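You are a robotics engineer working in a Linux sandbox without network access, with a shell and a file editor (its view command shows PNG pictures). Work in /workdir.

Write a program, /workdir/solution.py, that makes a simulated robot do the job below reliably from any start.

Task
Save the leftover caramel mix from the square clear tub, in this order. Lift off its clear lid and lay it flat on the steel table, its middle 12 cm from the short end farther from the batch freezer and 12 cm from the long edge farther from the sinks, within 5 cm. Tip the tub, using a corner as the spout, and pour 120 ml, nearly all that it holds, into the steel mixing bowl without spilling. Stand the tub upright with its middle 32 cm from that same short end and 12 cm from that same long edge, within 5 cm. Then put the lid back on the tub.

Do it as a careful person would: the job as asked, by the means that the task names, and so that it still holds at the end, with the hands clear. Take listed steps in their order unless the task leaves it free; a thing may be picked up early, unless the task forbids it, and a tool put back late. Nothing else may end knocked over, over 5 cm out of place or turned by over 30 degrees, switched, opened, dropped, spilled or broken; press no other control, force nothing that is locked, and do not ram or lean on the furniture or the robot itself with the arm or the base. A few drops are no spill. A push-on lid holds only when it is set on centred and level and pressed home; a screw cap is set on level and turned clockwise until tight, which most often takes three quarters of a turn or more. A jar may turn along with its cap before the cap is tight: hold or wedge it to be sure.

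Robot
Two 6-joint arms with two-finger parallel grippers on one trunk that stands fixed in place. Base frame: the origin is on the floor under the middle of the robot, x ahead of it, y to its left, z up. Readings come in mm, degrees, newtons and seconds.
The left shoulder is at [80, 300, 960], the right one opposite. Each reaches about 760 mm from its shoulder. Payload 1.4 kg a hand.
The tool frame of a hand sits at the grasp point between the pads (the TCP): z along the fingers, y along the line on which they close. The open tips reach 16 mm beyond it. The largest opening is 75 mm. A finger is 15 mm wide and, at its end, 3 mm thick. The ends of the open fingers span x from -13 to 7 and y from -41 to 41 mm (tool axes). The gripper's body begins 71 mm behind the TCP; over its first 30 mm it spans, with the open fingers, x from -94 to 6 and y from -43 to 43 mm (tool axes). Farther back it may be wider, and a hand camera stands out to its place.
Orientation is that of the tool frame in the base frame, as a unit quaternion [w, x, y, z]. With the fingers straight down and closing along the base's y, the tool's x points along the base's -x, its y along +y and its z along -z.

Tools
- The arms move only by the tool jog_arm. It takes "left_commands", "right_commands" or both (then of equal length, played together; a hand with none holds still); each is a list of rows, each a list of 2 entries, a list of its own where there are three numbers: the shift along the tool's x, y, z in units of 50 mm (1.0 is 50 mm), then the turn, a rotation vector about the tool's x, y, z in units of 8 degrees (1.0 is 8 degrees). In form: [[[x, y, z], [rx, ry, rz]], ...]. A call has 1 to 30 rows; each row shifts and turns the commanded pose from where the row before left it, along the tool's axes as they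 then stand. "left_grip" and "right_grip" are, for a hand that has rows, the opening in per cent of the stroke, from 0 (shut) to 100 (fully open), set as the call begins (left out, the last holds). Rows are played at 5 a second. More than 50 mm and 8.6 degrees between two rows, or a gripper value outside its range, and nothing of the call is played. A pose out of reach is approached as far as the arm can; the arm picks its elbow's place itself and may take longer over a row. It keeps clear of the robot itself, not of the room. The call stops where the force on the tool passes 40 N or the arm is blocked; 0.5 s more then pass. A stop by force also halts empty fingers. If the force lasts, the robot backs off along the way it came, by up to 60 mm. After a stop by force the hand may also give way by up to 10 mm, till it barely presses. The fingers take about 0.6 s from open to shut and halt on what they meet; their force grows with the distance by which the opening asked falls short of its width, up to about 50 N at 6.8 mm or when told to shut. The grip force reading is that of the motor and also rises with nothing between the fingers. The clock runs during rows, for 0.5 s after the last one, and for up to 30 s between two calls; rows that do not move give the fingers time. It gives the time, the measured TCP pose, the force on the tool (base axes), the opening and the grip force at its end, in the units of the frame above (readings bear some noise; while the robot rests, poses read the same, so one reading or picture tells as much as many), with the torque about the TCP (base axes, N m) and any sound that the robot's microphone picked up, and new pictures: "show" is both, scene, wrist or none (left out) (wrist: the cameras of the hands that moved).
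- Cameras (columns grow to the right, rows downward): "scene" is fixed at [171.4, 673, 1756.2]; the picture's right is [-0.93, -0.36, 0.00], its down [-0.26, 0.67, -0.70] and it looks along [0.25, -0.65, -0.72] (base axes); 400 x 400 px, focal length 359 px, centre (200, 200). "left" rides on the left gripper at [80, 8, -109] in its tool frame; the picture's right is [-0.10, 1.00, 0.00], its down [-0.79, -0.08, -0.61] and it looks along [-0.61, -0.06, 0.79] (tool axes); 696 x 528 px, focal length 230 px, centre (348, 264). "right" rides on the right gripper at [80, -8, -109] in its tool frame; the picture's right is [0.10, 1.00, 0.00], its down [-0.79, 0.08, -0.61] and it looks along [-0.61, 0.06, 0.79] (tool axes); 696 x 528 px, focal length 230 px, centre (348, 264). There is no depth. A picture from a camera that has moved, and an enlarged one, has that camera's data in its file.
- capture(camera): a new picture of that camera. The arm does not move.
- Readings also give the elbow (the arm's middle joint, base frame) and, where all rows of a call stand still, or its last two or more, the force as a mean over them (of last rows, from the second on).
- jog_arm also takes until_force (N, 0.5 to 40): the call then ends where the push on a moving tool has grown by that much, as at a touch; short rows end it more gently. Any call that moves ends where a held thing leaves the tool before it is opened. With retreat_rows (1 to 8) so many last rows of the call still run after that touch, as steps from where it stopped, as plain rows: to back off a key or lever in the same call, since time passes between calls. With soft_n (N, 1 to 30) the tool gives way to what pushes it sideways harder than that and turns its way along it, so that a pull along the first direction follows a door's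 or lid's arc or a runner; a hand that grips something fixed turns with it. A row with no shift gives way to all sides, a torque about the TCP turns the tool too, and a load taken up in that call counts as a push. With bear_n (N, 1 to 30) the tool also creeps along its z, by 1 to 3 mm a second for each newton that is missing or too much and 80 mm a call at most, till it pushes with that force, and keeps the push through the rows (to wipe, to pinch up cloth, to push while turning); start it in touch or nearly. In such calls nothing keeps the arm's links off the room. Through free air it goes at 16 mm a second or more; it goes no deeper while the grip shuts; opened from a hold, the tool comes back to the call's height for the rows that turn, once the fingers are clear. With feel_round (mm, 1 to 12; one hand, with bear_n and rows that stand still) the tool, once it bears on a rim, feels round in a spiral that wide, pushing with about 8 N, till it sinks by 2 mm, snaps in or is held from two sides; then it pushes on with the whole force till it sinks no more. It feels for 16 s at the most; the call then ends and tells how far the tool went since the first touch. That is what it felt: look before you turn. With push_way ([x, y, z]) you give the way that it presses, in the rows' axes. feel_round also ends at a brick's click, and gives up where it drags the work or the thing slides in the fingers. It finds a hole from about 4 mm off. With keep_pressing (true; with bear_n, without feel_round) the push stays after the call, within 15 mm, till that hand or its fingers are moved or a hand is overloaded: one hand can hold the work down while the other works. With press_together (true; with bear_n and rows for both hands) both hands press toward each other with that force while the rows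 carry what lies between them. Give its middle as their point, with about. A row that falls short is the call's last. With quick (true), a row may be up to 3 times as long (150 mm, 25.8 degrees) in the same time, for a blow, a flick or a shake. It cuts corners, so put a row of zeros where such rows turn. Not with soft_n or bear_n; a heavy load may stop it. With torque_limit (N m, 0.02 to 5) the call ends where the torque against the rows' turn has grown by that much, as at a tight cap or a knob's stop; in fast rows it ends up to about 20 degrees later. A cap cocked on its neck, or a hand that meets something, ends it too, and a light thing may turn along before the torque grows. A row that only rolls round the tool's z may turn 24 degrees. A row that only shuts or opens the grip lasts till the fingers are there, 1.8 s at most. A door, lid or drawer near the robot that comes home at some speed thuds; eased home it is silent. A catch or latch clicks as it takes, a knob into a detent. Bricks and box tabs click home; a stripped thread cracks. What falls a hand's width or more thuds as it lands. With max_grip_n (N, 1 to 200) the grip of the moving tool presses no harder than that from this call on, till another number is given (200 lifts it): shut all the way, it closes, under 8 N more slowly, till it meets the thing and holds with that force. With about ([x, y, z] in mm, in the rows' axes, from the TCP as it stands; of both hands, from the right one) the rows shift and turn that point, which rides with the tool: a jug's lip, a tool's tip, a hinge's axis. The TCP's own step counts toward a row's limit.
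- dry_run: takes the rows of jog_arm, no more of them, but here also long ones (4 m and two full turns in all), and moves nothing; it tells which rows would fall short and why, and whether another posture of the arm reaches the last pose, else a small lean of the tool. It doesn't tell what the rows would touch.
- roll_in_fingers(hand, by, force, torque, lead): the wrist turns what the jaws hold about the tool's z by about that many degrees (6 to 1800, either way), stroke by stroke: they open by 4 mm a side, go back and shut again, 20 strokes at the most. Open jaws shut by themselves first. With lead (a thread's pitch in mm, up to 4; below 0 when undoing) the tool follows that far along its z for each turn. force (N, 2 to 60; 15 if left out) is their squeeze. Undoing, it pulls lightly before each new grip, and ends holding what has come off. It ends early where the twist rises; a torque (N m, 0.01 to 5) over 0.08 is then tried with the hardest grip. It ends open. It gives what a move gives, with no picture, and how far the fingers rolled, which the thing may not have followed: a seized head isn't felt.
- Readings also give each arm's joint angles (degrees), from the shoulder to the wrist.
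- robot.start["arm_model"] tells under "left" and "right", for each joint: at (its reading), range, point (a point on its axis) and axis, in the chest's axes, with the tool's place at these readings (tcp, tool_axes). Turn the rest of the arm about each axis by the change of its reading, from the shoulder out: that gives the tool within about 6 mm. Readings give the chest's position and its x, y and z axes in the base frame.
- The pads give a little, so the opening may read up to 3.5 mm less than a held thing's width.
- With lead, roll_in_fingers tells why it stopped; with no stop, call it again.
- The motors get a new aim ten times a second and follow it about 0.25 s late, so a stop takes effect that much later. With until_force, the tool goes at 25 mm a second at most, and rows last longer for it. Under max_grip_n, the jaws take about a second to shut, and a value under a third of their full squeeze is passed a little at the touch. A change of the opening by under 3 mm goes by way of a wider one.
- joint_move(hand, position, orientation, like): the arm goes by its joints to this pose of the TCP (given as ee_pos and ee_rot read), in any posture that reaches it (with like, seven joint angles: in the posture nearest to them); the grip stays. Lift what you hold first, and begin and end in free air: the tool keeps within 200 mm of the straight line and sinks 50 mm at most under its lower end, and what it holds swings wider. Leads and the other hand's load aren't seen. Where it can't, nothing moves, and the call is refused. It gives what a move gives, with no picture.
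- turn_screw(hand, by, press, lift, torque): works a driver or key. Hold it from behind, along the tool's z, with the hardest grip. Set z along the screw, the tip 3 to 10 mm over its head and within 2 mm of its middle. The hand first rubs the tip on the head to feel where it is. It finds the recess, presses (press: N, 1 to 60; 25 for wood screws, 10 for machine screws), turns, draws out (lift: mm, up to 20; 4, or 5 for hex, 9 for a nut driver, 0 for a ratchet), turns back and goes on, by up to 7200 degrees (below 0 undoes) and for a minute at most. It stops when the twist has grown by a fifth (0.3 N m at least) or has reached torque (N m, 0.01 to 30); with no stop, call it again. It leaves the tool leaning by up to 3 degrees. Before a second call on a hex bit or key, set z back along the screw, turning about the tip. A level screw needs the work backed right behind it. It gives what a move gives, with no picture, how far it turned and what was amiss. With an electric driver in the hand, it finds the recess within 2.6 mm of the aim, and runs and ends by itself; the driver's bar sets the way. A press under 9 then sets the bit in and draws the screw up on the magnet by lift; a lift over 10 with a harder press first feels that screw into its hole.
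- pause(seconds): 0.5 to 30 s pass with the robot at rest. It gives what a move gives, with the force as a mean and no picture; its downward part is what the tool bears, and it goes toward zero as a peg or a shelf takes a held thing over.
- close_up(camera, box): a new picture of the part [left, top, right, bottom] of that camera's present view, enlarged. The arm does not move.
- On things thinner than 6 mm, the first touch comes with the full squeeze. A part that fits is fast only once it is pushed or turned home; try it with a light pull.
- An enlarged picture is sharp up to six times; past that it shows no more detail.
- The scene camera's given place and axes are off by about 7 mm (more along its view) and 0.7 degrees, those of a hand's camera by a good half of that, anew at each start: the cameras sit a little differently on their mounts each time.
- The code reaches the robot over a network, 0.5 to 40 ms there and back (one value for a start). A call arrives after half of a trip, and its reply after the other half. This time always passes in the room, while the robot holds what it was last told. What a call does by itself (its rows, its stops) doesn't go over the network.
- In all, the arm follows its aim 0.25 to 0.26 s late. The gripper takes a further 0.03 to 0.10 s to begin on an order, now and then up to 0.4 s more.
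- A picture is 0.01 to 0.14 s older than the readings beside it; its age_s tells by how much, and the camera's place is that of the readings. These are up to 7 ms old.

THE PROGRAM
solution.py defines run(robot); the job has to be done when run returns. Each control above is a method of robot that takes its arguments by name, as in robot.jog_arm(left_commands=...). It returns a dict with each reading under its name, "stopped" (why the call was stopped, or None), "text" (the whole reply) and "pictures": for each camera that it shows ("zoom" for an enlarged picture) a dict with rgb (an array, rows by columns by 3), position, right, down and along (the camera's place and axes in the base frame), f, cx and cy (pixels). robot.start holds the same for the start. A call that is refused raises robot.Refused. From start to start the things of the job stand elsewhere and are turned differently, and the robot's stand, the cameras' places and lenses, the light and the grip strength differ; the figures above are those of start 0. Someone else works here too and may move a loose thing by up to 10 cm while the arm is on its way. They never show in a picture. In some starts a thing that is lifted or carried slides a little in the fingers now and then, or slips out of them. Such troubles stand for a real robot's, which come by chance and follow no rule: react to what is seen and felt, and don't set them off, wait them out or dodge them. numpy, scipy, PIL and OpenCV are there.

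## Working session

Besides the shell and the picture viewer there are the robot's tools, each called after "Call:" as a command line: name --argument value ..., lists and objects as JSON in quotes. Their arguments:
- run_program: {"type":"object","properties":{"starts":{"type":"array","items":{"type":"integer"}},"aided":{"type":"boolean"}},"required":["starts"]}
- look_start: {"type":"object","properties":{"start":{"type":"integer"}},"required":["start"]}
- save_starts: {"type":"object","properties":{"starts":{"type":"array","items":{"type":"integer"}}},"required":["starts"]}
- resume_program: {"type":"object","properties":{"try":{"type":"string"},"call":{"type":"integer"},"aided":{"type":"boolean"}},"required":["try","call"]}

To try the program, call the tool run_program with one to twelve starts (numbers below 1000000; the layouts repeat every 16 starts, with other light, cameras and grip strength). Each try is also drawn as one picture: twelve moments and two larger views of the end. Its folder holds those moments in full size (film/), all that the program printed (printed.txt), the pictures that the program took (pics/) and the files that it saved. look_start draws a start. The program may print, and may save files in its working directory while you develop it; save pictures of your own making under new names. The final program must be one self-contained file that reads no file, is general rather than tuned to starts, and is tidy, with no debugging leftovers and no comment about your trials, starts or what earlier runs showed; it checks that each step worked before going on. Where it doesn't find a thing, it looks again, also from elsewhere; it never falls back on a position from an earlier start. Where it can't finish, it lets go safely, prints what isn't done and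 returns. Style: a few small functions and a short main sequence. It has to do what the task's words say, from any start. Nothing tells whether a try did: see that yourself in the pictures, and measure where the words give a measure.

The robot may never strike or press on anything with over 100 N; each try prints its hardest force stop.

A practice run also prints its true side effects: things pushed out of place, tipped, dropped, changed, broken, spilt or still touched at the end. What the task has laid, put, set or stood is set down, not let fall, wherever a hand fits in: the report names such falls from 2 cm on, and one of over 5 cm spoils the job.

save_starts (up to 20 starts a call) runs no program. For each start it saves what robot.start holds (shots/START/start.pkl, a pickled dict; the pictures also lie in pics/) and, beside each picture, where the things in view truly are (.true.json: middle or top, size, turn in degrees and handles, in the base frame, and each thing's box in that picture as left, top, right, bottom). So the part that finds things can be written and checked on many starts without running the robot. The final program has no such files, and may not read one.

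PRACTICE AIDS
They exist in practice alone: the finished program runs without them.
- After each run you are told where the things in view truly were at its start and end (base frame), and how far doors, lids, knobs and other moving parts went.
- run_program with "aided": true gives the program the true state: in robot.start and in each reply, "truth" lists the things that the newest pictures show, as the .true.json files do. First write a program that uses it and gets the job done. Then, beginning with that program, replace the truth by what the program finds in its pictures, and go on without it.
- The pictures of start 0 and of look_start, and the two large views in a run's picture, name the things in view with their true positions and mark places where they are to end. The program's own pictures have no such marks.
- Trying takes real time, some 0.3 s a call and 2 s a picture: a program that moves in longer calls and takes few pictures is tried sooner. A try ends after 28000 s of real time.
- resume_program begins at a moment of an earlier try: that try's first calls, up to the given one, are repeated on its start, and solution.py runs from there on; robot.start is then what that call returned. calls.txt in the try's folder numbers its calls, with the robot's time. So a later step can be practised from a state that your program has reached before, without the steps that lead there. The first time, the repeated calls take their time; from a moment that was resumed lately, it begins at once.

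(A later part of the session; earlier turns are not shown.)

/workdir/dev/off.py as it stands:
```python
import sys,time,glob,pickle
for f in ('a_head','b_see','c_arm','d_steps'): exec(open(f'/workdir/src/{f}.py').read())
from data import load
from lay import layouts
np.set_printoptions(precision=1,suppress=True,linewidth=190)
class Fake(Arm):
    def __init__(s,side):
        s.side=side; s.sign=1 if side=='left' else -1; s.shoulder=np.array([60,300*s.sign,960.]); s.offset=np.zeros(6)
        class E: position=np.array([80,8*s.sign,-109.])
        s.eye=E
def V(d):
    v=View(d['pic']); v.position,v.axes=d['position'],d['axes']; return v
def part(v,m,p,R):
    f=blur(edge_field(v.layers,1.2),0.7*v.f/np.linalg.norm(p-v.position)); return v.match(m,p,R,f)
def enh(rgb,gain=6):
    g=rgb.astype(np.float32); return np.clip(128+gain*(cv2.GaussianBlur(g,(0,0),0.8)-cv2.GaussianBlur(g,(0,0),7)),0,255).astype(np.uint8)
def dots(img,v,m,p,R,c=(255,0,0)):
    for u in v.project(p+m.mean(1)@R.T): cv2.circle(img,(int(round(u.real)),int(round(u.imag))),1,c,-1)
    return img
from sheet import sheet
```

View /workdir/pics/c079_lid.png

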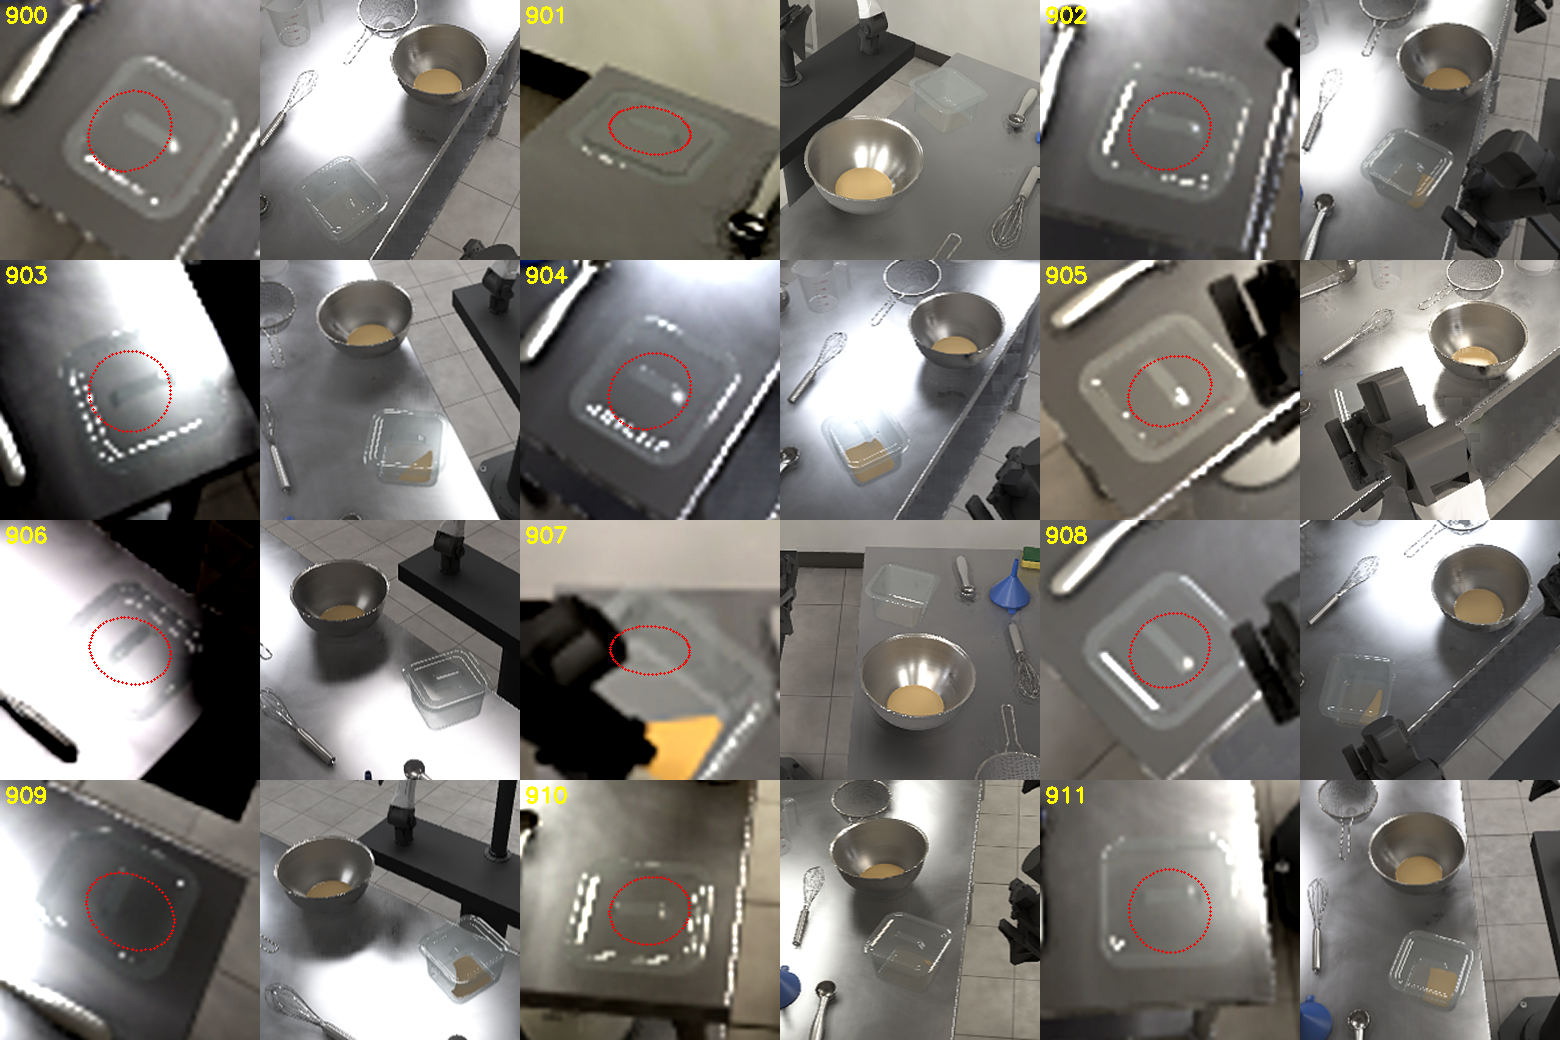

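View /workdir/pics/c079_pool.png

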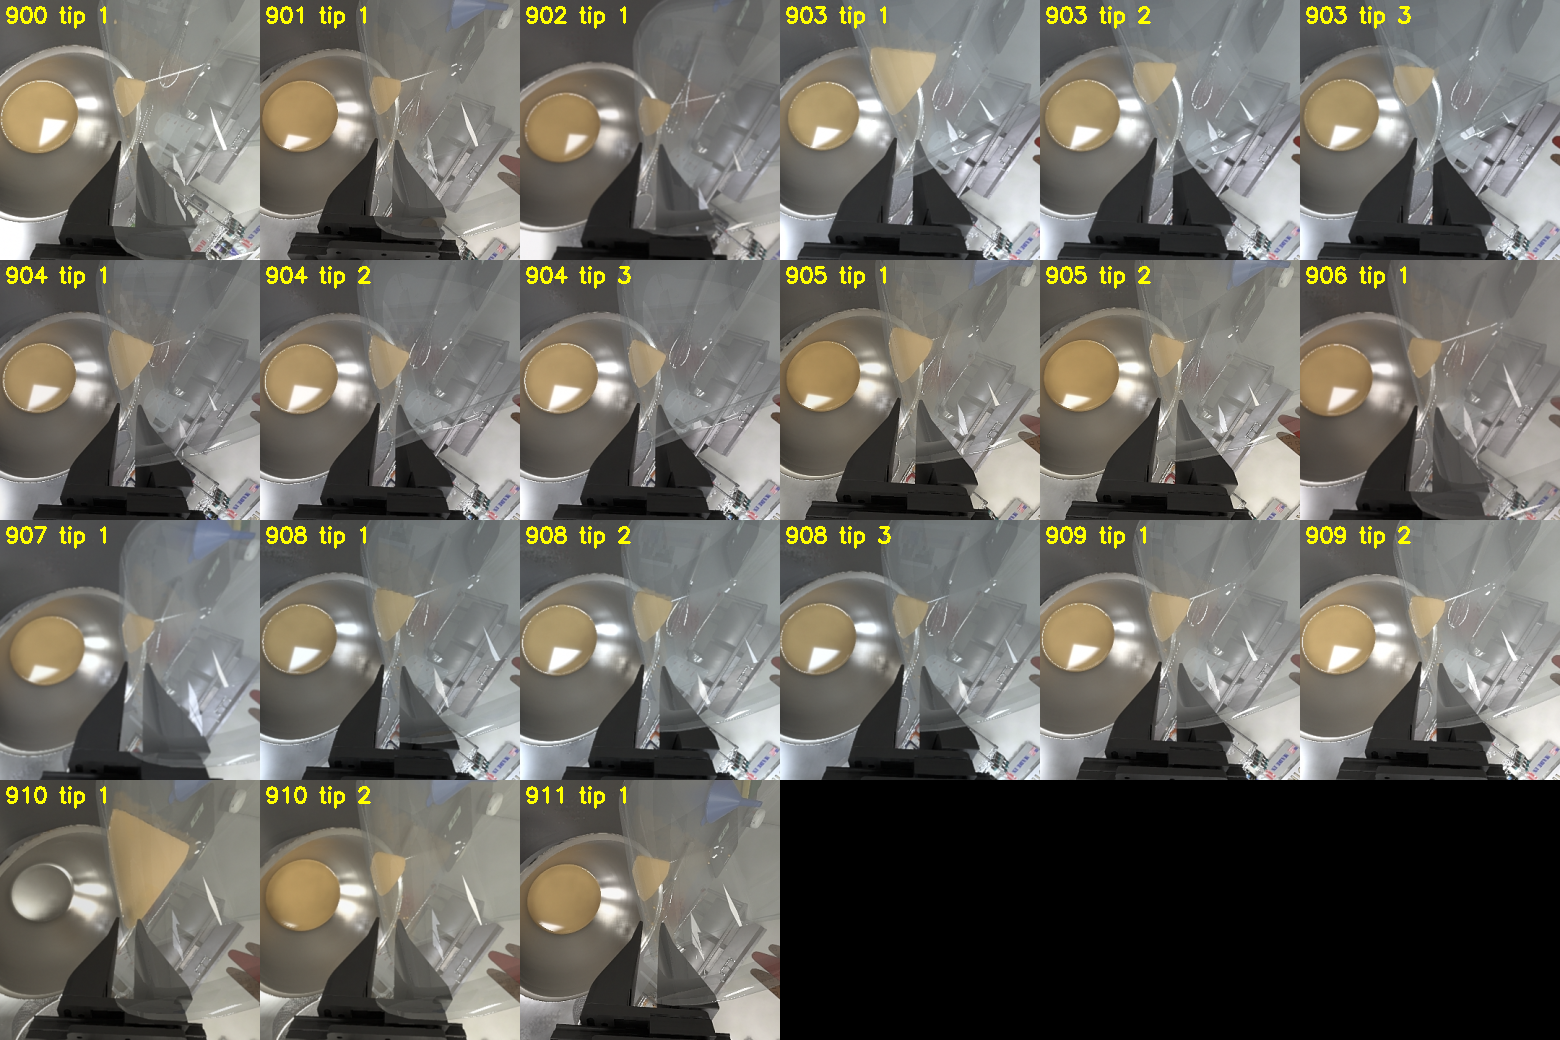

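```bash
cd /workdir && sed -n 420,944p solution.py
```

```text
            middle = np.clip((low + high) / 2, half, size - half)
            box = np.r_[middle - half, middle + half].round().astype(int).tolist()
            picture = self.robot.close_up(camera=self.side, box=box)['pictures']['zoom']
        return View(picture).carry(self.reading, (self.p, self.R))

    def look_around(self, aside):
        """Takes wide pictures, and finds the wrist's offsets at which the room's lines in them come out square."""
        shots = []
        for q in LOOKOUTS:
            self.posture(np.add(q, [aside, 0, 0, -aside / 2, 0, 0]))
            view = self.view()
            shots.append((view, self.p, self.R, self.joints(self.p, self.R), *view.lines()))

        def squareness(changes, tolerance):
            total = 0
            for _, _, R, q, normals, length in shots:
                wrists = Rotation.from_euler('YXZ', np.atleast_2d(changes) + [sum(q[1:4]), *q[4:]], degrees=True)
                askew = np.abs(turn('z', q[0]) @ wrists.as_matrix() @ (normals @ R).T).min(1)
                total += (length.clip(0, 150) / (1 + askew ** 2 / (tolerance ** 2 + (0.35 / length) ** 2))).sum(1)
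            return total

        grid = np.array(list(itertools.product(np.arange(-10.5, 11, 1.5), repeat=3)))
        change = grid[squareness(grid, 0.018).argmax()]
        for size in (0.5, 0.15):
            change = change + (grid * size / 7)[squareness(change + grid * size / 7, 0.007).argmax()]
        change = np.r_[0, 0, 0, change]
        self.offset = self.offset + change
        self.p, self.R = self.pose(self.joints(*self.reading) + self.offset)
        self.settle()
        return [view.carry((p, R), self.pose(q + change)) for view, p, R, q, _, _ in shots]


# ---------------------------------------------------------------- finding things

def viewpoint(arm, target, distance, aside):
    """The steepest pose within reach from which the camera sees a point at that distance."""
    azimuth = np.degrees(np.arctan2(*(target - arm.shoulder)[1::-1])) + aside
    for down in range(55, 10, -5):
        R = hand(azimuth, 81 - down)
        p = target - turn('z', azimuth) @ turn('y', down) @ [distance, 0, 0] - R @ arm.eye.position
        if arm.room((p, R)) > 5:
            break
    return p, R


def spot(arm, model, near):
    """The upright pose of a thing near a point as the camera sees it from where it is, or None."""
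    for scale in (1.5, 2.8, 1.5):
        view = arm.view(near + model * [scale, scale, 1])
        match, p, R = view.fit(model, view.search(model, near, 80 * scale))
        if model is LID and view.match(HANDLE, p, R) < (0.1 if on_tub(p) else 0.3):
            match = 0
        if scale > 2:
            near = np.r_[p[:2], near[2]]
        elif match > 0.42 and apart(p, near) < 45:
            return upright(model, p, R)
    return None


def find(arm, name, model, *places, plausible=lambda p: True):
    """Looks for a thing at each of the places, and then again from other sides."""
    for distance, aside in ((340, 0), (350, 15), (350, -15), (430, 0)):
        for near in places:
            arm.swing(*viewpoint(arm, near + model.mean((0, 1)) * 0.8, distance, aside))
            thing = spot(arm, model, near)
            if thing and plausible(thing[0]):
                return thing
    raise Trouble(f'the {name} was not found')


def confirm(arm, model, thing):
    """A close look on the way to a thing; it corrects the pose, or tells that the thing has been moved.

    Where a doubted thing has since been found at the same place again, that finding stands.
    """
    def turned(R):
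        return heading(thing[1].T @ R)

    def stayed(p, R):
        return apart(p, thing[0]) < 25 and abs(turned(R)) < 15

    view = arm.view(thing[0] + model * 1.3 @ thing[1].T)
    fits = [view.fit(model, [guess]) for guess in (thing, *view.search(model, thing[0], 110))]
    match, p, R = max(fits, key=lambda fit: fit[0] + 0.08 * stayed(*fit[1:]) - (apart(fit[1], thing[0]) > 115))
    p, R = upright(model, p, R)
    if match > 0.25 and stayed(p, R):
        return p, turn('z', turned(R)) @ thing[1]
    if apart(arm.doubted, thing[0]) < 10:
        return thing
    arm.doubted = thing[0]
    raise Trouble('a thing is no longer where it was seen')


def tub_view(arm, tub):
    return arm.view(tub[0] + BODY * [2.2, 2.2, 1] @ tub[1].T)


def watch(arm, tub):
    """Parks an arm with its camera on the tub; gives a check that the tub still stands where it does now."""
    arm.posture(PARK)
    tub = tub[0] + tub_view(arm, tub).tub_shift(*tub, 60), tub[1]

    def check():
        if np.linalg.norm(tub_view(arm, tub).tub_shift(*tub, 105)) > 25:
            raise Trouble('the tub has been moved')
    return check


def clear_of(thing, radius, height, *poses):
    """Whether the gripper and its camera stay out of an upright cylinder at these poses."""
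    points = np.concatenate([p + GRIPPER @ R.T for p, R in poses]) - thing
    return ((np.hypot(points[:, 0], points[:, 1]) > radius) | (points[:, 2] > height)).all()


# ---------------------------------------------------------------- the lid

def on_tub(lid):
    return lid[2] > TABLE + 50


def lid_grasp(arm, lid, goal, tub):
    """The hand's lean, and its angle to the handle, with which both places are within reach."""
    def reaches(thing, skew, lean):
        R = hand(heading(thing[1], -25) + skew, lean)
        low, high = (thing[0] + UP * 13, R), (thing[0] + UP * 50, R)
        return arm.room(low, high) > 3 and (on_tub(thing[0]) or clear_of(tub, 115, 110, low))

    options = [(lean + 1.5 * max(lean - TABLE_LEAN, 0) + abs(skew), lean, skew)
               for lean in range(45, 80 if on_tub(lid[0]) else TABLE_LEAN + 1, 2)
               if reaches(goal, 0, min(lean, TABLE_LEAN)) for skew in range(-40, 41, 5) if reaches(lid, skew, lean)]
    if not options:
        raise Trouble('the lid is out of reach')
    return min(options)[1:]


def take_lid(arm, lid, goal, tub):
    """Lifts the lid by its handle; gives the lean with which the hand is to set it down."""
    lean, skew = lid_grasp(arm, lid, goal, tub)
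    azimuth = heading(lid[1], -25) + skew
    arm.move(*arm.raised((lid[0] + turn('z', azimuth) @ [-65, 0, 0], hand(azimuth, min(lean, 50))), 100), opening=70)
    lid = confirm(arm, LID, lid)
    azimuth = heading(lid[1], azimuth - skew) + skew
    p = lid[0] + UP * 16
    arm.lower(p, hand(azimuth, lean))
    arm.grasp(12, 24)
    arm.move(p + UP * 25, step=8)
    if not on_tub(p):
        arm.shift(away(p, tub, 215), step=10)
    arm.move(*arm.raised(arm.aim, CARRY - arm.aim[0][2]), step=15)
    return min(lean, TABLE_LEAN)


def put_lid(arm, goal, lean):
    """Sets the held lid down; the hand still holds it."""
    p, R = goal[0] + UP * 16, hand(heading(goal[1], -25), lean)
    arm.move(*arm.raised((p, R), CARRY - p[2]))
    if not arm.lower(p, R):
        raise Trouble('the lid met nothing to rest on')


def seat_lid(arm):
    """Bears lightly on the lid with loose fingers and circles, so that it drops into the rim."""
    arm.picked = None
    arm.grip(25)
    p, R = arm.aim[0] - UP * 4, arm.aim[1]
    radii = np.r_[np.linspace(8, 18, 10), np.linspace(18, 8, 10)]
    circle = [p + turn('z', 40 * k) @ [r, 0, 0] for k, r in enumerate(radii)]
    arm.follow([(at, R) for at in [p, *circle, p] if arm.room((at, R)) > -1], learn=0)


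def lid_offset(arm, tub):
    """How far the lid's handle lies from the middle of the tub."""
    view = tub_view(arm, tub)
    return apart(view.shift_of(HANDLE_FROM_BEHIND, tub[0] + SEAT, tub[1], 35), view.tub_shift(*tub, 35))


# ---------------------------------------------------------------- the tub

class Pinch:
    """A hold on the tub's side wall. The hand is rolled outward so that rim and wall wedge between the pads."""
    LIFTING = (55, 30, 8, 24), (60, 26, 8, 27), (48, 36, 5, 20), (64, 21, 10, 29)       # lean, depth, along, roll
    SLIDING = *LIFTING, (58, 26, -30, 26)

    def __init__(self, arm, side, quarter, kind):
        lean, depth, along, roll = kind
        self.arm, self.quarter, self.half = arm, quarter, np.array((81, 88) if quarter % 2 else (88, 81))
        self.rolled = turn('x', -side * roll)
        self.p = np.array([along, side * (self.half[1] - 8), 100]) - self.rolled @ UP * depth
        self.R = self.rolled @ hand(0, lean)

    def frame(self, tub):
        """The tub's pose with x along the held wall."""
        return tub[0], turn('z', heading(tub[1]) + 90 * self.quarter)

    def at(self, frame, back=0, out=0):
        """The hand's pose on the tub, or drawn back and out from it."""
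        return frame[0] + frame[1] @ (self.p + self.rolled @ [-back, 0, out]), frame[1] @ self.R

    def room(self, frame, bowl):
        """The joints' room for this hold, up to 10 degrees; below zero where the bowl is in the way."""
        if not clear_of(bowl, 153, 142, *(self.at(frame, 0, out) for out in (0, 25, 50, 70))):
            return -1
        return min(self.arm.room(self.at(frame), self.at(frame, 0, 65), self.at(frame, 80, 110)), 10)

    def lifts(self, frame):
        """Whether the tub can be raised above the bowl from there."""
        return self.arm.room(self.arm.raised(self.at(frame), 160)) > 3

    def pouring(self, target, toward, tilt):
        """The hand's pose with the wall's far corner tipped over a point, the tub just clear of the bowl's rim."""
        T = turn('z', toward) @ turn('y', tilt) @ turn('z', 45)
        spout = np.r_[(self.half - 14) * [1, -1], 100]
        corners = np.array([[60, -57, 0], [60, 57, 0], [-60, -57, 0], [80, -77, 100]])
        height = 155 + max(45 - tilt, 0) / 2 - ((corners - spout) @ T.T)[:, 2].min()
        return self.at((target + turn('z', toward) @ [-15, 0, height] - T @ spout, T))

    def aim_pour(self, bowl):
        """The point in the bowl and the direction for which the pour is within reach, or None."""
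        for short in (0, 20, 40, 55):
            target = bowl - [short, 0, 0]
            room, toward = max((self.arm.room(*(self.pouring(target, toward, t) for t in (10, 45, 92))), toward)
                               for toward in range(-115, -40, 5))
            if room > 4:
                return target, toward
        return None


def pinches(arm, side, kinds):
    return [Pinch(arm, side, quarter, kind) for kind in kinds for quarter in (0, 1, -1)]


def pouring_pinch(arm, tub, bowl):
    """A pinch with which the tub can be taken, lifted past the bowl and poured, or None."""
    ranked = sorted(((c.room(c.frame(tub), bowl), c) for c in pinches(arm, -1, Pinch.LIFTING)), key=lambda c: -c[0])
    return next((c for room, c in ranked
                 if room > 3 and apart(tub[0], bowl) > 245 and c.lifts(c.frame(tub)) and c.aim_pour(bowl)), None)


def take_tub(pinch, model, tub):
    """Pinches the tub's wall; gives the tub's pose with x along that wall."""
    arm, frame = pinch.arm, pinch.frame(tub)
    arm.move(*pinch.at(frame, 80, 110), opening=54)
    p, R = confirm(arm, model, tub)
    frame = p, R @ tub[1].T @ frame[1]
    arm.move(*arm.raised(pinch.at(frame, 0, 85), 0))
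    arm.move(*arm.raised(pinch.at(frame, 0, 58), 0), step=10, learn=0.7)
    if not all(arm.move(*pinch.at(frame, 0, out), step=10, learn=learn, slack=16) for out, learn in ((8, 0.7), (0, 0))):
        raise Trouble('the fingers came down on the tub')
    arm.grasp(10, 22)
    return frame


def slid(tub, by, angle):
    return tub[0] + by * [1, 1, 0], turn('z', angle) @ tub[1]


def sliding_pinch(arm, tub, by, angle, bowl):
    """A pinch with which the tub can be slid and turned on the table, or None. The arm's own side goes first."""
    for side in (arm.sign, -arm.sign):
        room, pinch = max(((min(c.room(c.frame(tub), bowl), c.room(slid(c.frame(tub), by, angle), bowl)), c)
                           for c in pinches(arm, side, Pinch.SLIDING)), key=lambda c: c[0])
        if room > 3:
            return pinch
    return None


def lift_tub(arm):
    start = arm.aim
    for height in (20, 40, 70, 100, 155):
        arm.move(*arm.raised(start, height), step=12)


def hold_over_bowl(pinch, bowl):
    """Brings the tub over the bowl, tilted short of pouring, and follows the bowl if it has been moved."""
    for _ in range(3):
        aim = pinch.aim_pour(bowl)
        if not aim:
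            break
        pinch.arm.follow([pinch.pouring(*aim, t) for t in (10, 25, 40)], step=20, turn_step=4)
        pinch.arm.move(*pinch.pouring(*aim, 45), step=15, turn_step=2)
        seen = next(filter(None, (spot(pinch.arm, BOWL, bowl - UP * sag) for sag in (8, 18, 0))), None)
        if not seen:
            break
        if apart(seen[0], bowl) < 22:
            return bowl, aim
        bowl = np.r_[seen[0][:2], bowl[2]]
    raise Trouble('the tub could not be brought over the bowl')


def tip(pinch, aim, tilt):
    """Tips the tub slowly, lets it run and brings it back to where nothing flows."""
    arm = pinch.arm
    for t in (55, 65, tilt - 6, tilt):
        arm.move(*pinch.pouring(*aim, t), step=10, turn_step=1.5)
    arm.robot.pause(seconds=5)
    arm.follow([pinch.pouring(*aim, t) for t in (65, 50)], step=20, turn_step=4)
    arm.move(*pinch.pouring(*aim, 45), step=15, turn_step=2)


def caramel_left(pinch):
    """The ml in the tilted tub, from the size of the pool in its lowest corner."""
    arm = pinch.arm
    arm.robot.pause(seconds=2)
    pool = arm.p + arm.R @ pinch.R.T @ (np.r_[(pinch.half - 35) * [1, -1], 15] - pinch.p)
    return FULL * (arm.view().caramel_area(pool) / 7450) ** 1.4


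def stand_tub(pinch, goal, bowl):
    """Stands the held tub as near to the goal as the arm reaches, turned so that the other hand can put the lid on."""
    arm = pinch.arm
    for shift in sorted(itertools.product(range(-200, 101, 10), range(-150, 41, 10), [0]), key=np.linalg.norm):
        frames = [(goal + shift, turn('z', azimuth)) for azimuth in range(-40, 75, 5)]
        options = [(abs(heading(frame[1] @ turn('z', 90 * pinch.quarter), -20) + 20) - 2 * room, k)
                   for k, frame in enumerate(frames) for room in [pinch.room(frame, bowl)]
                   if room > 4 and pinch.lifts(frame)]
        if options and apart(goal + shift, bowl) > 235:
            break
    else:
        raise Trouble("the tub's place is out of reach")
    pose = pinch.at(frames[min(options)[1]])
    arm.move(*arm.raised(pose, 160))
    arm.lower(*pose)
    arm.let_go()
    return goal + shift


# ---------------------------------------------------------------- the job

def first_sight(view, model, near):
    return view.fit(model, view.search(model, np.array([*near, TABLE]), 220))[1]


class Job:
    """The steps. Each one looks, acts, and returns whether it then sees its work done.

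    Places are kept as the left camera sees them; the right one sees them shifted by self.shift.
    """

    def __init__(self, robot):
        self.left, self.right = Arm(robot, 'left'), Arm(robot, 'right')
        self.tub = self.lid = self.bowl = self.corner = self.pinch = None
        self.shift, self.asides = np.zeros(3), itertools.cycle((0, 8, -8))
        self.caramel, self.missing, self.lifts = FULL, 0, 0

    def survey(self):
        """find the tub, the bowl and the table's corner"""
        for arm in (self.left, self.right):
            if arm.p[2] < TABLE + 80:
                arm.move(np.r_[arm.p[0] - 15, arm.p[1], TABLE + 80])
            arm.posture(PARK)
        aside = next(self.asides)
        self.bowl = first_sight(self.right.look_around(aside)[1], BOWL, RIGHT_AREA)
        self.right.posture(PARK)
        views = self.left.look_around(aside)
        self.tub = find(self.left, 'tub', CLOSED_TUB, first_sight(views[2], CLOSED_TUB, LEFT_AREA))
        self.corner = table_corner(views, self.tub[0])
        self.lid = self.tub[0] + SEAT, self.tub[1]
        return True

    @property
    def tub_model(self):
        return FULL_TUB if self.caramel > FULL / 2 else RIM

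    def find_lid(self):
        tub = self.tub[0]
        self.lid = find(self.left, 'lid', LID, self.lid[0], tub + [0, 170, 0], self.corner + LID_PLACE, tub + SEAT,
                        plausible=lambda p: apart(p, tub) < 130 if on_tub(p) else apart(p, tub) > 100)
        if on_tub(self.lid[0]):
            self.tub = self.lid[0] - SEAT, self.lid[1]

    def find_tub(self):
        near = np.r_[self.tub[0][:2], self.corner[2]]
        self.tub = find(self.left, 'tub', self.tub_model, near, near - [0, 150, 0])

    def move_lid(self, goal):
        """Sets the lid down at a pose, still holding it. If it slips, it will be looked for on the table first."""
        lid, self.lid = self.lid, (np.r_[self.lid[0][:2], self.corner[2]], self.lid[1])
        put_lid(self.left, goal, take_lid(self.left, lid, goal, self.tub[0]))

    def lid_to_table(self):
        goal = self.corner + LID_PLACE
        goal = goal + away(goal, self.tub[0], 190, 30), np.eye(3)
        self.move_lid(goal)
        self.lid = goal
        self.left.let_go()
        self.find_lid()

    def lay_lid(self):
        """lay the lid at its place on the table"""
        self.find_lid()
        self.lid_to_table()
        return not on_tub(self.lid[0]) and apart(self.lid[0], self.corner + LID_PLACE) < 38

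    def slide(self, by, angle):
        """Slides the tub with the left hand, or else with the right one."""
        tub, pinch = self.tub, sliding_pinch(self.left, self.tub, by, angle, self.bowl - self.shift)
        if not pinch:
            self.left.posture(PARK)
            tub = find(self.right, 'tub', self.tub_model, self.tub[0] + self.shift)
            pinch = sliding_pinch(self.right, tub, by, angle, self.bowl)
        if not pinch:
            raise Trouble('the tub is out of reach')
        pinch.arm.move(*pinch.at(slid(take_tub(pinch, self.tub_model, tub), by, angle)), step=8, turn_step=3, learn=0)
        pinch.arm.let_go()
        self.right.posture(PARK)
        self.tub = slid(self.tub, by, angle)

    def make_room(self, tub):
        """Slides the tub by as little as lets the right hand take it and pour."""
        moves = itertools.product(range(-160, 61, 20), range(-60, 161, 20), range(-45, 46, 15))
        for x, y, angle in sorted(moves, key=lambda move: np.linalg.norm(np.multiply(move, [1, 1, 2]))):
            by = np.array([x, y, 0])
            if (self.tub[0][0] + x > self.corner[0] + 75 and apart(self.tub[0] + by, self.lid[0]) > 195
                    and all(pouring_pinch(self.right, slid(tub, by + [dx, dy, 0], angle + twist), self.bowl)
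                            for dx, dy, twist in ((0, 0, 0), (0, -25, 0), (15, -10, 0), (0, 5, -5), (0, 0, 5)))
                    and (sliding_pinch(self.left, self.tub, by, angle, self.bowl - self.shift)
                         or sliding_pinch(self.right, tub, by, angle, self.bowl))):
                return self.slide(by, angle)
        raise Trouble('there is no place from which the tub can be poured')

    def pour(self):
        """Tips the held tub farther each time, by what the pool in it shows, until the rest is small."""
        pinch, tilt = self.pinch, 79.5
        self.bowl, aim = hold_over_bowl(pinch, self.bowl)
        if self.lifts > 1 and self.caramel == FULL:
            self.missing = FULL - caramel_left(pinch)
        while self.caramel > MOST_REST and tilt < 100 and self.right.room(pinch.pouring(*aim, tilt)) > 0:
            tip(pinch, aim, tilt)
            self.caramel = caramel_left(pinch)
            tilt += np.clip(7 * (np.cbrt(self.caramel) - np.cbrt(REST)), 2, 8)
        self.right.follow([pinch.pouring(*aim, t) for t in (25, 10)], step=20, turn_step=5)

    def empty_tub(self):
        """pour the caramel into the bowl"""
        if self.caramel <= MOST_REST:
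            return True
        self.find_tub()
        check = watch(self.left, self.tub)
        self.bowl = find(self.right, 'bowl', BOWL, self.bowl, self.tub[0] - [0, 300, 0])[0]
        tub = find(self.right, 'tub', self.tub_model, np.r_[self.tub[0][:2], self.bowl[2]])
        check()
        self.shift, self.bowl[2] = np.clip(tub[0] - self.tub[0], -45, 45), tub[0][2]
        self.pinch = pouring_pinch(self.right, tub, self.bowl)
        if not self.pinch:
            self.right.posture(PARK)
            self.make_room(tub)
            return False
        self.bowl[2] = take_tub(self.pinch, self.tub_model, tub)[0][2]
        check()
        self.lifts += 1
        lift_tub(self.right)
        self.pour()
        if self.caramel > MOST_REST:
            raise Trouble(f'about {self.caramel:.0f} ml are still in the tub')
        return True

    def tub_in_place(self):
        self.find_tub()
        return apart(self.tub[0], self.corner + TUB_PLACE) < 30 and -55 < heading(self.tub[1], -20) < 15

    def place_tub(self):
        """stand the tub at its place"""
        goal = self.corner + TUB_PLACE
        if self.right.picked:
            place = stand_tub(self.pinch, np.r_[(goal + self.shift)[:2], self.bowl[2]], self.bowl)
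            self.tub = place - self.shift, self.tub[1]
            self.right.posture(PARK)
        else:
            self.find_tub()
            angle = heading(self.tub[1], -20)
            self.slide(goal - self.tub[0], np.clip(angle, -40, 0) - angle)
        return self.tub_in_place()

    def close_tub(self):
        """put the lid back on the tub"""
        self.find_lid()
        if on_tub(self.lid[0]):
            self.lid_to_table()
        if not (self.tub_in_place() or self.place_tub()):
            return False
        check = watch(self.right, (self.tub[0] + self.shift, self.tub[1]))
        seat = self.tub[0] + SEAT, self.tub[1]
        self.move_lid(seat)
        check()
        self.lid = seat
        seat_lid(self.left)
        self.left.let_go()
        self.find_lid()
        seated = on_tub(self.lid[0]) and lid_offset(self.left, self.tub) < 3.5
        return seated and apart(self.tub[0], self.corner + TUB_PLACE) < 42

    def attempt(self, step):
        """Repeats a step until it is seen to be done; after any trouble the hands first let go and withdraw."""
        for _ in range(8):
            try:
                if step():
                    return True
            except (Trouble, self.left.robot.Refused) as trouble:
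                print(f'Trouble: {trouble}')
                self.withdraw()
                if self.left.picked or self.right.picked:
                    break
        return False

    def withdraw(self):
        """Parks the arms; one that holds something goes first."""
        for arm in sorted((self.left, self.right), key=lambda arm: not arm.picked):
            for _ in range(3):
                try:
                    arm.withdraw()
                    break
                except (Trouble, arm.robot.Refused) as trouble:
                    print(f'Trouble while withdrawing: {trouble}')


def run(robot):
    job = Job(robot)
    steps = [job.survey, job.lay_lid, job.empty_tub, job.place_tub, job.close_tub]
    while steps and job.attempt(steps[0]):
        steps.pop(0)
    job.withdraw()
    undone = [step.__doc__ for step in steps]
    if job.missing > MOST_MISSING:
        undone.append(f'pour all 120 ml: about {job.missing:.0f} ml seemed to be missing from the tub')
    print('Not done: ' + '; '.join(undone) if undone else 'Done.')
```

```bash
cd /workdir/dev && cat chk.py; ls ../runs/079_start907/film ../runs/079_start907/pics | head -80
```

```text
"""Independent check from the scene film: the lid's place on the table during the pour, and the pool in the bowl at the end."""
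exec(open('off.py').read())
import json,os,re
from PIL import Image
L=layouts(); ims=[]
for d in sorted(glob.glob(f'/workdir/runs/{sys.argv[1]}_*')):
    s=int(d.split('start')[1]); l=L[s%16]; goal=l['corner']+[120,-120,0]
    j=json.load(open(d+'/pics/000_scene.json')); fs=sorted(glob.glob(d+'/film/*.png'))
    T=[int(re.search(r'_(\d+)s',f)[1]) for f in fs]
    pour=float(next(x for x in open(d+'/calls.txt') if 'pause' in x).split()[1])
    def view(f):
        a=np.array(Image.open(f).convert('RGB')); h,w=a.shape[:2]; a=a[:,(w-h)//2:(w+h)//2]
        return View(dict(j,rgb=cv2.resize(a,(400,400),interpolation=cv2.INTER_AREA)))
    v0=view(fs[0]); b=v0.shift_of(BOWL,l['bowl'],np.eye(3),25)
    k=int(np.argmin([abs(t-pour+5) for t in T])); v=view(fs[k])
    m,p,R=v.fit(LID,v.search(LID,goal+b,70)); p=p+(v.position-p)*(890-p[2])/(v.position[2]-p[2])
    ve=view(fs[-1]); area=ve.caramel_area(l['bowl']+[0,0,25])
    print(s,f'frame {T[k]} s (pour {pour:.0f})','lid match',round(m,2),'off goal',(p-b-goal)[:2],'pool in bowl',round(area))
    def crop(v,c,r):
        u=v.project(c); h=int(r*v.f/np.linalg.norm(c-v.position)); return cv2.resize(cv2.getRectSubPix(v.rgb,(2*h,2*h),(u.real,u.imag)),(260,260),interpolation=cv2.INTER_CUBIC),u,130/h
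    im,u,z=crop(v,goal+b,170); im=np.clip((im-im.mean())*2+110,0,255).astype(np.uint8)
    for q in (v.project(goal+b+outline(50,50,50,0)[:,0])-u)*z: cv2.circle(im,(int(130+q.real),int(130+q.imag)),1,(255,0,0),-1)
    cv2.putText(im,str(s),(5,22),0,0.7,(255,255,0),2)
    ims+=[im,crop(ve,(l['bowl']+l['corner']+[120,-320,100])/2,330)[0]]
sheet(ims,6,260)
../runs/079_start907/film:
00_0s.png
01_18s.png
02_30s.png
03_46s.png
04_60s.png
05_75s.png
06_87s.png
07_106s.png
08_119s.png
09_140s.png
10_157s.png
11_177s.png

../runs/079_start907/pics:
000_left.json
000_left.png
000_right.json
000_right.png
000_scene.json
000_scene.png
007_right.json
007_right.png
009_right.json
009_right.png
012_right.json
012_right.png
015_left.json
015_left.png
018_left.json
018_left.png
020_left.json
020_left.png
023_zoom.json
023_zoom.png
025_zoom.json
025_zoom.png
027_zoom.json
027_zoom.png
059_zoom.json
059_zoom.png
062_zoom.json
062_zoom.png
064_zoom.json
064_zoom.png
067_zoom.json
067_zoom.png
069_zoom.json
069_zoom.png
070_zoom.json
070_zoom.png
073_zoom.json
073_zoom.png
080_zoom.json
080_zoom.png
090_zoom.json
090_zoom.png
102_right.json
102_right.png
120_zoom.json
120_zoom.png
122_zoom.json
122_zoom.png
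125_zoom.json
125_zoom.png
127_zoom.json
127_zoom.png
129_zoom.json
129_zoom.png
154_zoom.json
154_zoom.png
162_zoom.json
162_zoom.png
163_zoom.json
163_zoom.png
```

Call:
run_program --starts '[912,913,914,915,916,917,918,919,920,921,922,923]'

```text
start 912: the program ran to its end; ended at 252 s after 178 calls; force stops 0; side effects: none; picture: runs/080_start912/film.png
truly, at the start (base frame, mm): pan lid middle [514.0, 12.0, 996.0], turned -8.0 degrees; prep table front edge top [504.0, -135.0, 890.0], turned -90.0 degrees; clear tub middle [514.0, 12.0, 940.0], turned -9.0 degrees; steel mixing bowl middle [530.0, -240.0, 952.0], turned -90.0 degrees; ice cream scoop middle [675.0, 260.0, 903.0], turned -86.0 degrees
truly, at the end (base frame, mm): pan lid middle [524.0, 98.0, 996.0], turned -26.0 degrees; prep table front edge top [504.0, -135.0, 890.0], turned -90.0 degrees; clear tub middle [523.0, 99.0, 940.0], turned -26.0 degrees; steel mixing bowl middle [530.0, -240.0, 952.0], turned -90.0 degrees
truly, parts that move: kitchen scale tare button slides from 0 (shut) to 2 (open) mm: -0 at the start, -0 to -0 on the way, -0 at the end
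Done.

start 913: the program ran to its end; ended at 616 s after 507 calls; force stops 0; side effects: none; picture: runs/080_start913/film.png
truly, at the start (base frame, mm): pan lid middle [594.0, 71.0, 996.0], turned -178.0 degrees; prep table front edge top [654.0, -85.0, 890.0], turned -90.0 degrees; clear tub middle [594.0, 71.0, 940.0], turned -178.0 degrees; steel mixing bowl middle [639.0, -260.0, 952.0], turned -83.0 degrees; ice cream scoop middle [825.0, 310.0, 903.0], turned -86.0 degrees
truly, at the end (base frame, mm): pan lid middle [631.0, 141.0, 996.0], turned 160.0 degrees; prep table front edge top [654.0, -85.0, 890.0], turned -90.0 degrees; clear tub middle [630.0, 143.0, 940.0], turned 160.0 degrees; steel mixing bowl middle [639.0, -260.0, 952.0], turned -83.0 degrees
truly, parts that move: kitchen scale tare button slides from 0 (shut) to 2 (open) mm: -0 at the start, -0 to -0 on the way, -0 at the end
Done.

start 914: the program ran to its end; ended at 278 s after 194 calls; force stops 0; side effects: none; picture: runs/080_start914/film.png
truly, at the start (base frame, mm): pan lid middle [509.0, -10.0, 996.0], turned -178.0 degrees; prep table front edge top [504.0, -135.0, 890.0], turned -90.0 degrees; clear tub middle [509.0, -10.0, 940.0], turned -178.0 degrees; steel mixing bowl middle [530.0, -240.0, 952.0], turned -90.0 degrees; ice cream scoop middle [675.0, 260.0, 903.0], turned -86.0 degrees
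truly, at the end (base frame, mm): pan lid middle [509.0, 112.0, 996.0], turned 154.0 degrees; prep table front edge top [504.0, -135.0, 890.0], turned -90.0 degrees; clear tub middle [509.0, 114.0, 940.0], turned 154.0 degrees; steel mixing bowl middle [530.0, -240.0, 952.0], turned -90.0 degrees
truly, parts that move: kitchen scale tare button slides from 0 (shut) to 2 (open) mm: -0 at the start, -0 to -0 on the way, -0 at the end
Done.

start 915: the program ran to its end; ended at 201 s after 143 calls; force stops 0; side effects: none; picture: runs/080_start915/film.png
truly, at the start (base frame, mm): pan lid middle [560.0, 54.0, 996.0], turned 175.0 degrees; prep table front edge top [454.0, -135.0, 890.0], turned -90.0 degrees; clear tub middle [560.0, 54.0, 940.0], turned 175.0 degrees; steel mixing bowl middle [440.0, -279.0, 952.0], turned -89.0 degrees; ice cream scoop middle [625.0, 260.0, 903.0], turned -86.0 degrees
truly, at the end (base frame, mm): pan lid middle [469.0, 101.0, 996.0], turned 159.0 degrees; prep table front edge top [454.0, -135.0, 890.0], turned -90.0 degrees; clear tub middle [469.0, 103.0, 940.0], turned 159.0 degrees; steel mixing bowl middle [440.0, -279.0, 952.0], turned -89.0 degrees
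truly, parts that move: kitchen scale tare button slides from 0 (shut) to 2 (open) mm: -0 at the start, -0 to -0 on the way, -0 at the end
Done.

start 916: the program ran to its end; ended at 191 s after 142 calls; force stops 0; side effects: none; picture: runs/080_start916/film.png
truly, at the start (base frame, mm): pan lid middle [589.0, -56.0, 996.0], turned -10.0 degrees; prep table front edge top [604.0, -135.0, 890.0], turned -90.0 degrees; clear tub middle [589.0, -56.0, 940.0], turned -10.0 degrees; steel mixing bowl middle [586.0, -355.0, 952.0], turned 5.0 degrees; ice cream scoop middle [775.0, 260.0, 903.0], turned -86.0 degrees
truly, at the end (base frame, mm): pan lid middle [607.0, 103.0, 996.0], turned -25.0 degrees; prep table front edge top [604.0, -135.0, 890.0], turned -90.0 degrees; clear tub middle [608.0, 104.0, 940.0], turned -25.0 degrees; steel mixing bowl middle [586.0, -355.0, 952.0], turned 5.0 degrees
truly, parts that move: kitchen scale tare button slides from 0 (shut) to 2 (open) mm: -0 at the start, -0 to -0 on the way, -0 at the end
Done.

start 917: the program ran to its end; ended at 263 s after 193 calls; force stops 0; side effects: none; picture: runs/080_start917/film.png
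truly, at the start (base frame, mm): pan lid middle [558.0, 53.0, 996.0], turned 4.0 degrees; prep table front edge top [454.0, -135.0, 890.0], turned -90.0 degrees; clear tub middle [558.0, 53.0, 940.0], turned 4.0 degrees; steel mixing bowl middle [439.0, -251.0, 952.0], turned -7.0 degrees; ice cream scoop middle [625.0, 260.0, 903.0], turned -86.0 degrees
truly, at the end (base frame, mm): pan lid middle [469.0, 92.0, 996.0], turned -23.0 degrees; prep table front edge top [454.0, -135.0, 890.0], turned -90.0 degrees; clear tub middle [468.0, 94.0, 940.0], turned -23.0 degrees; steel mixing bowl middle [439.0, -251.0, 952.0], turned -7.0 degrees
truly, parts that move: kitchen scale tare button slides from 0 (shut) to 2 (open) mm: -0 at the start, -0 to -0 on the way, -0 at the end
Trouble: the left arm stopped: stopped in row 9 (left hand): the held thing left the tool; the commanded pose is now the measured one
Trouble: the left arm stopped: stopped in row 9 (left hand): the held thing left the tool; the commanded pose is now the measured one
Done.

start 918: the program ran to its end; ended at 182 s after 137 calls; force stops 0; side effects: none; picture: runs/080_start918/film.png
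truly, at the start (base frame, mm): pan lid middle [430.0, -33.0, 996.0], turned 172.0 degrees; prep table front edge top [454.0, -185.0, 890.0], turned -90.0 degrees; clear tub middle [430.0, -33.0, 940.0], turned 172.0 degrees; steel mixing bowl middle [442.0, -298.0, 952.0], turned -91.0 degrees; ice cream scoop middle [625.0, 210.0, 903.0], turned -86.0 degrees
truly, at the end (base frame, mm): pan lid middle [458.0, 60.0, 996.0], turned 160.0 degrees; prep table front edge top [454.0, -185.0, 890.0], turned -90.0 degrees; clear tub middle [457.0, 59.0, 940.0], turned 160.0 degrees; steel mixing bowl middle [442.0, -298.0, 952.0], turned -92.0 degrees
truly, parts that move: kitchen scale tare button slides from 0 (shut) to 2 (open) mm: -0 at the start, -0 to -0 on the way, -0 at the end
Done.

start 919: the program ran to its end; ended at 232 s after 170 calls; force stops 0; side effects: none; picture: runs/080_start919/film.png
truly, at the start (base frame, mm): pan lid middle [452.0, 83.0, 996.0], turned 173.0 degrees; prep table front edge top [504.0, -85.0, 890.0], turned -90.0 degrees; clear tub middle [452.0, 83.0, 940.0], turned 173.0 degrees; steel mixing bowl middle [485.0, -267.0, 952.0], turned 95.0 degrees; ice cream scoop middle [675.0, 310.0, 903.0], turned -86.0 degrees
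truly, at the end (base frame, mm): pan lid middle [517.0, 141.0, 996.0], turned 158.0 degrees; prep table front edge top [504.0, -85.0, 890.0], turned -90.0 degrees; clear tub middle [516.0, 143.0, 940.0], turned 158.0 degrees; steel mixing bowl middle [485.0, -267.0, 952.0], turned 95.0 degrees
truly, parts that move: kitchen scale tare button slides from 0 (shut) to 2 (open) mm: -0 at the start, -0 to -0 on the way, -0 at the end
Trouble: the left hand missed its hold
Done.

start 920: the program ran to its end; ended at 302 s after 209 calls; force stops 0; side effects: mixing bowl was pushed out of place; picture: runs/080_start920/film.png
truly, at the start (base frame, mm): pan lid middle [614.0, 4.0, 996.0], turned 91.0 degrees; prep table front edge top [604.0, -135.0, 890.0], turned -90.0 degrees; clear tub middle [614.0, 4.0, 940.0], turned 91.0 degrees; steel mixing bowl middle [595.0, -320.0, 952.0], turned -87.0 degrees; ice cream scoop middle [775.0, 260.0, 903.0], turned -86.0 degrees
truly, at the end (base frame, mm): pan lid middle [594.0, 79.0, 996.0], turned 162.0 degrees; prep table front edge top [604.0, -135.0, 890.0], turned -90.0 degrees; clear tub middle [593.0, 80.0, 940.0], turned 162.0 degrees; steel mixing bowl middle [617.0, -384.0, 952.0], turned -78.0 degrees
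truly, parts that move: kitchen scale tare button slides from 0 (shut) to 2 (open) mm: -0 at the start, -0 to -0 on the way, -0 at the end
Trouble: the left hand missed its hold
Trouble: the right hand lost what it held
Done.

start 921: the program ran to its end; ended at 214 s after 157 calls; force stops 0; side effects: none; picture: runs/080_start921/film.png
truly, at the start (base frame, mm): pan lid middle [555.0, -7.0, 996.0], turned -174.0 degrees; prep table front edge top [504.0, -135.0, 890.0], turned -90.0 degrees; clear tub middle [555.0, -7.0, 940.0], turned -174.0 degrees; steel mixing bowl middle [495.0, -253.0, 952.0], turned 179.0 degrees; ice cream scoop middle [675.0, 260.0, 903.0], turned -86.0 degrees
truly, at the end (base frame, mm): pan lid middle [497.0, 103.0, 996.0], turned 161.0 degrees; prep table front edge top [504.0, -135.0, 890.0], turned -90.0 degrees; clear tub middle [496.0, 105.0, 940.0], turned 161.0 degrees; steel mixing bowl middle [495.0, -253.0, 952.0], turned 179.0 degrees
truly, parts that move: kitchen scale tare button slides from 0 (shut) to 2 (open) mm: -0 at the start, -0 to -0 on the way, -0 at the end
Done.

start 922: the program ran to its end; ended at 294 s after 220 calls; force stops 0; side effects: none; picture: runs/080_start922/film.png
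truly, at the start (base frame, mm): pan lid middle [470.0, 3.0, 996.0], turned 1.0 degrees; clear tub middle [470.0, 3.0, 940.0], turned 1.0 degrees; steel mixing bowl middle [490.0, -293.0, 952.0], turned 173.0 degrees; ice cream scoop middle [675.0, 260.0, 903.0], turned -86.0 degrees
truly, at the end (base frame, mm): pan lid middle [499.0, 87.0, 996.0], turned -30.0 degrees; prep table front edge top [504.0, -135.0, 890.0], turned -90.0 degrees; clear tub middle [498.0, 89.0, 940.0], turned -30.0 degrees; steel mixing bowl middle [490.0, -293.0, 952.0], turned 173.0 degrees
truly, parts that move: kitchen scale tare button slides from 0 (shut) to 2 (open) mm: -0 at the start, -0 to -0 on the way, -0 at the end
Done.

start 923: the program ran to its end; ended at 188 s after 143 calls; force stops 0; side effects: none; picture: runs/080_start923/film.png
truly, at the start (base frame, mm): pan lid middle [458.0, 20.0, 996.0], turned 4.0 degrees; prep table front edge top [504.0, -135.0, 890.0], turned -90.0 degrees; clear tub middle [458.0, 20.0, 940.0], turned 4.0 degrees; steel mixing bowl middle [530.0, -240.0, 952.0], turned -90.0 degrees; ice cream scoop middle [675.0, 260.0, 903.0], turned -86.0 degrees
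truly, at the end (base frame, mm): pan lid middle [501.0, 118.0, 996.0], turned -19.0 degrees; prep table front edge top [504.0, -135.0, 890.0], turned -90.0 degrees; clear tub middle [500.0, 120.0, 940.0], turned -18.0 degrees; steel mixing bowl middle [530.0, -240.0, 952.0], turned -90.0 degrees
truly, parts that move: kitchen scale tare button slides from 0 (shut) to 2 (open) mm: -0 at the start, -0 to -0 on the way, -0 at the end
Done.
```

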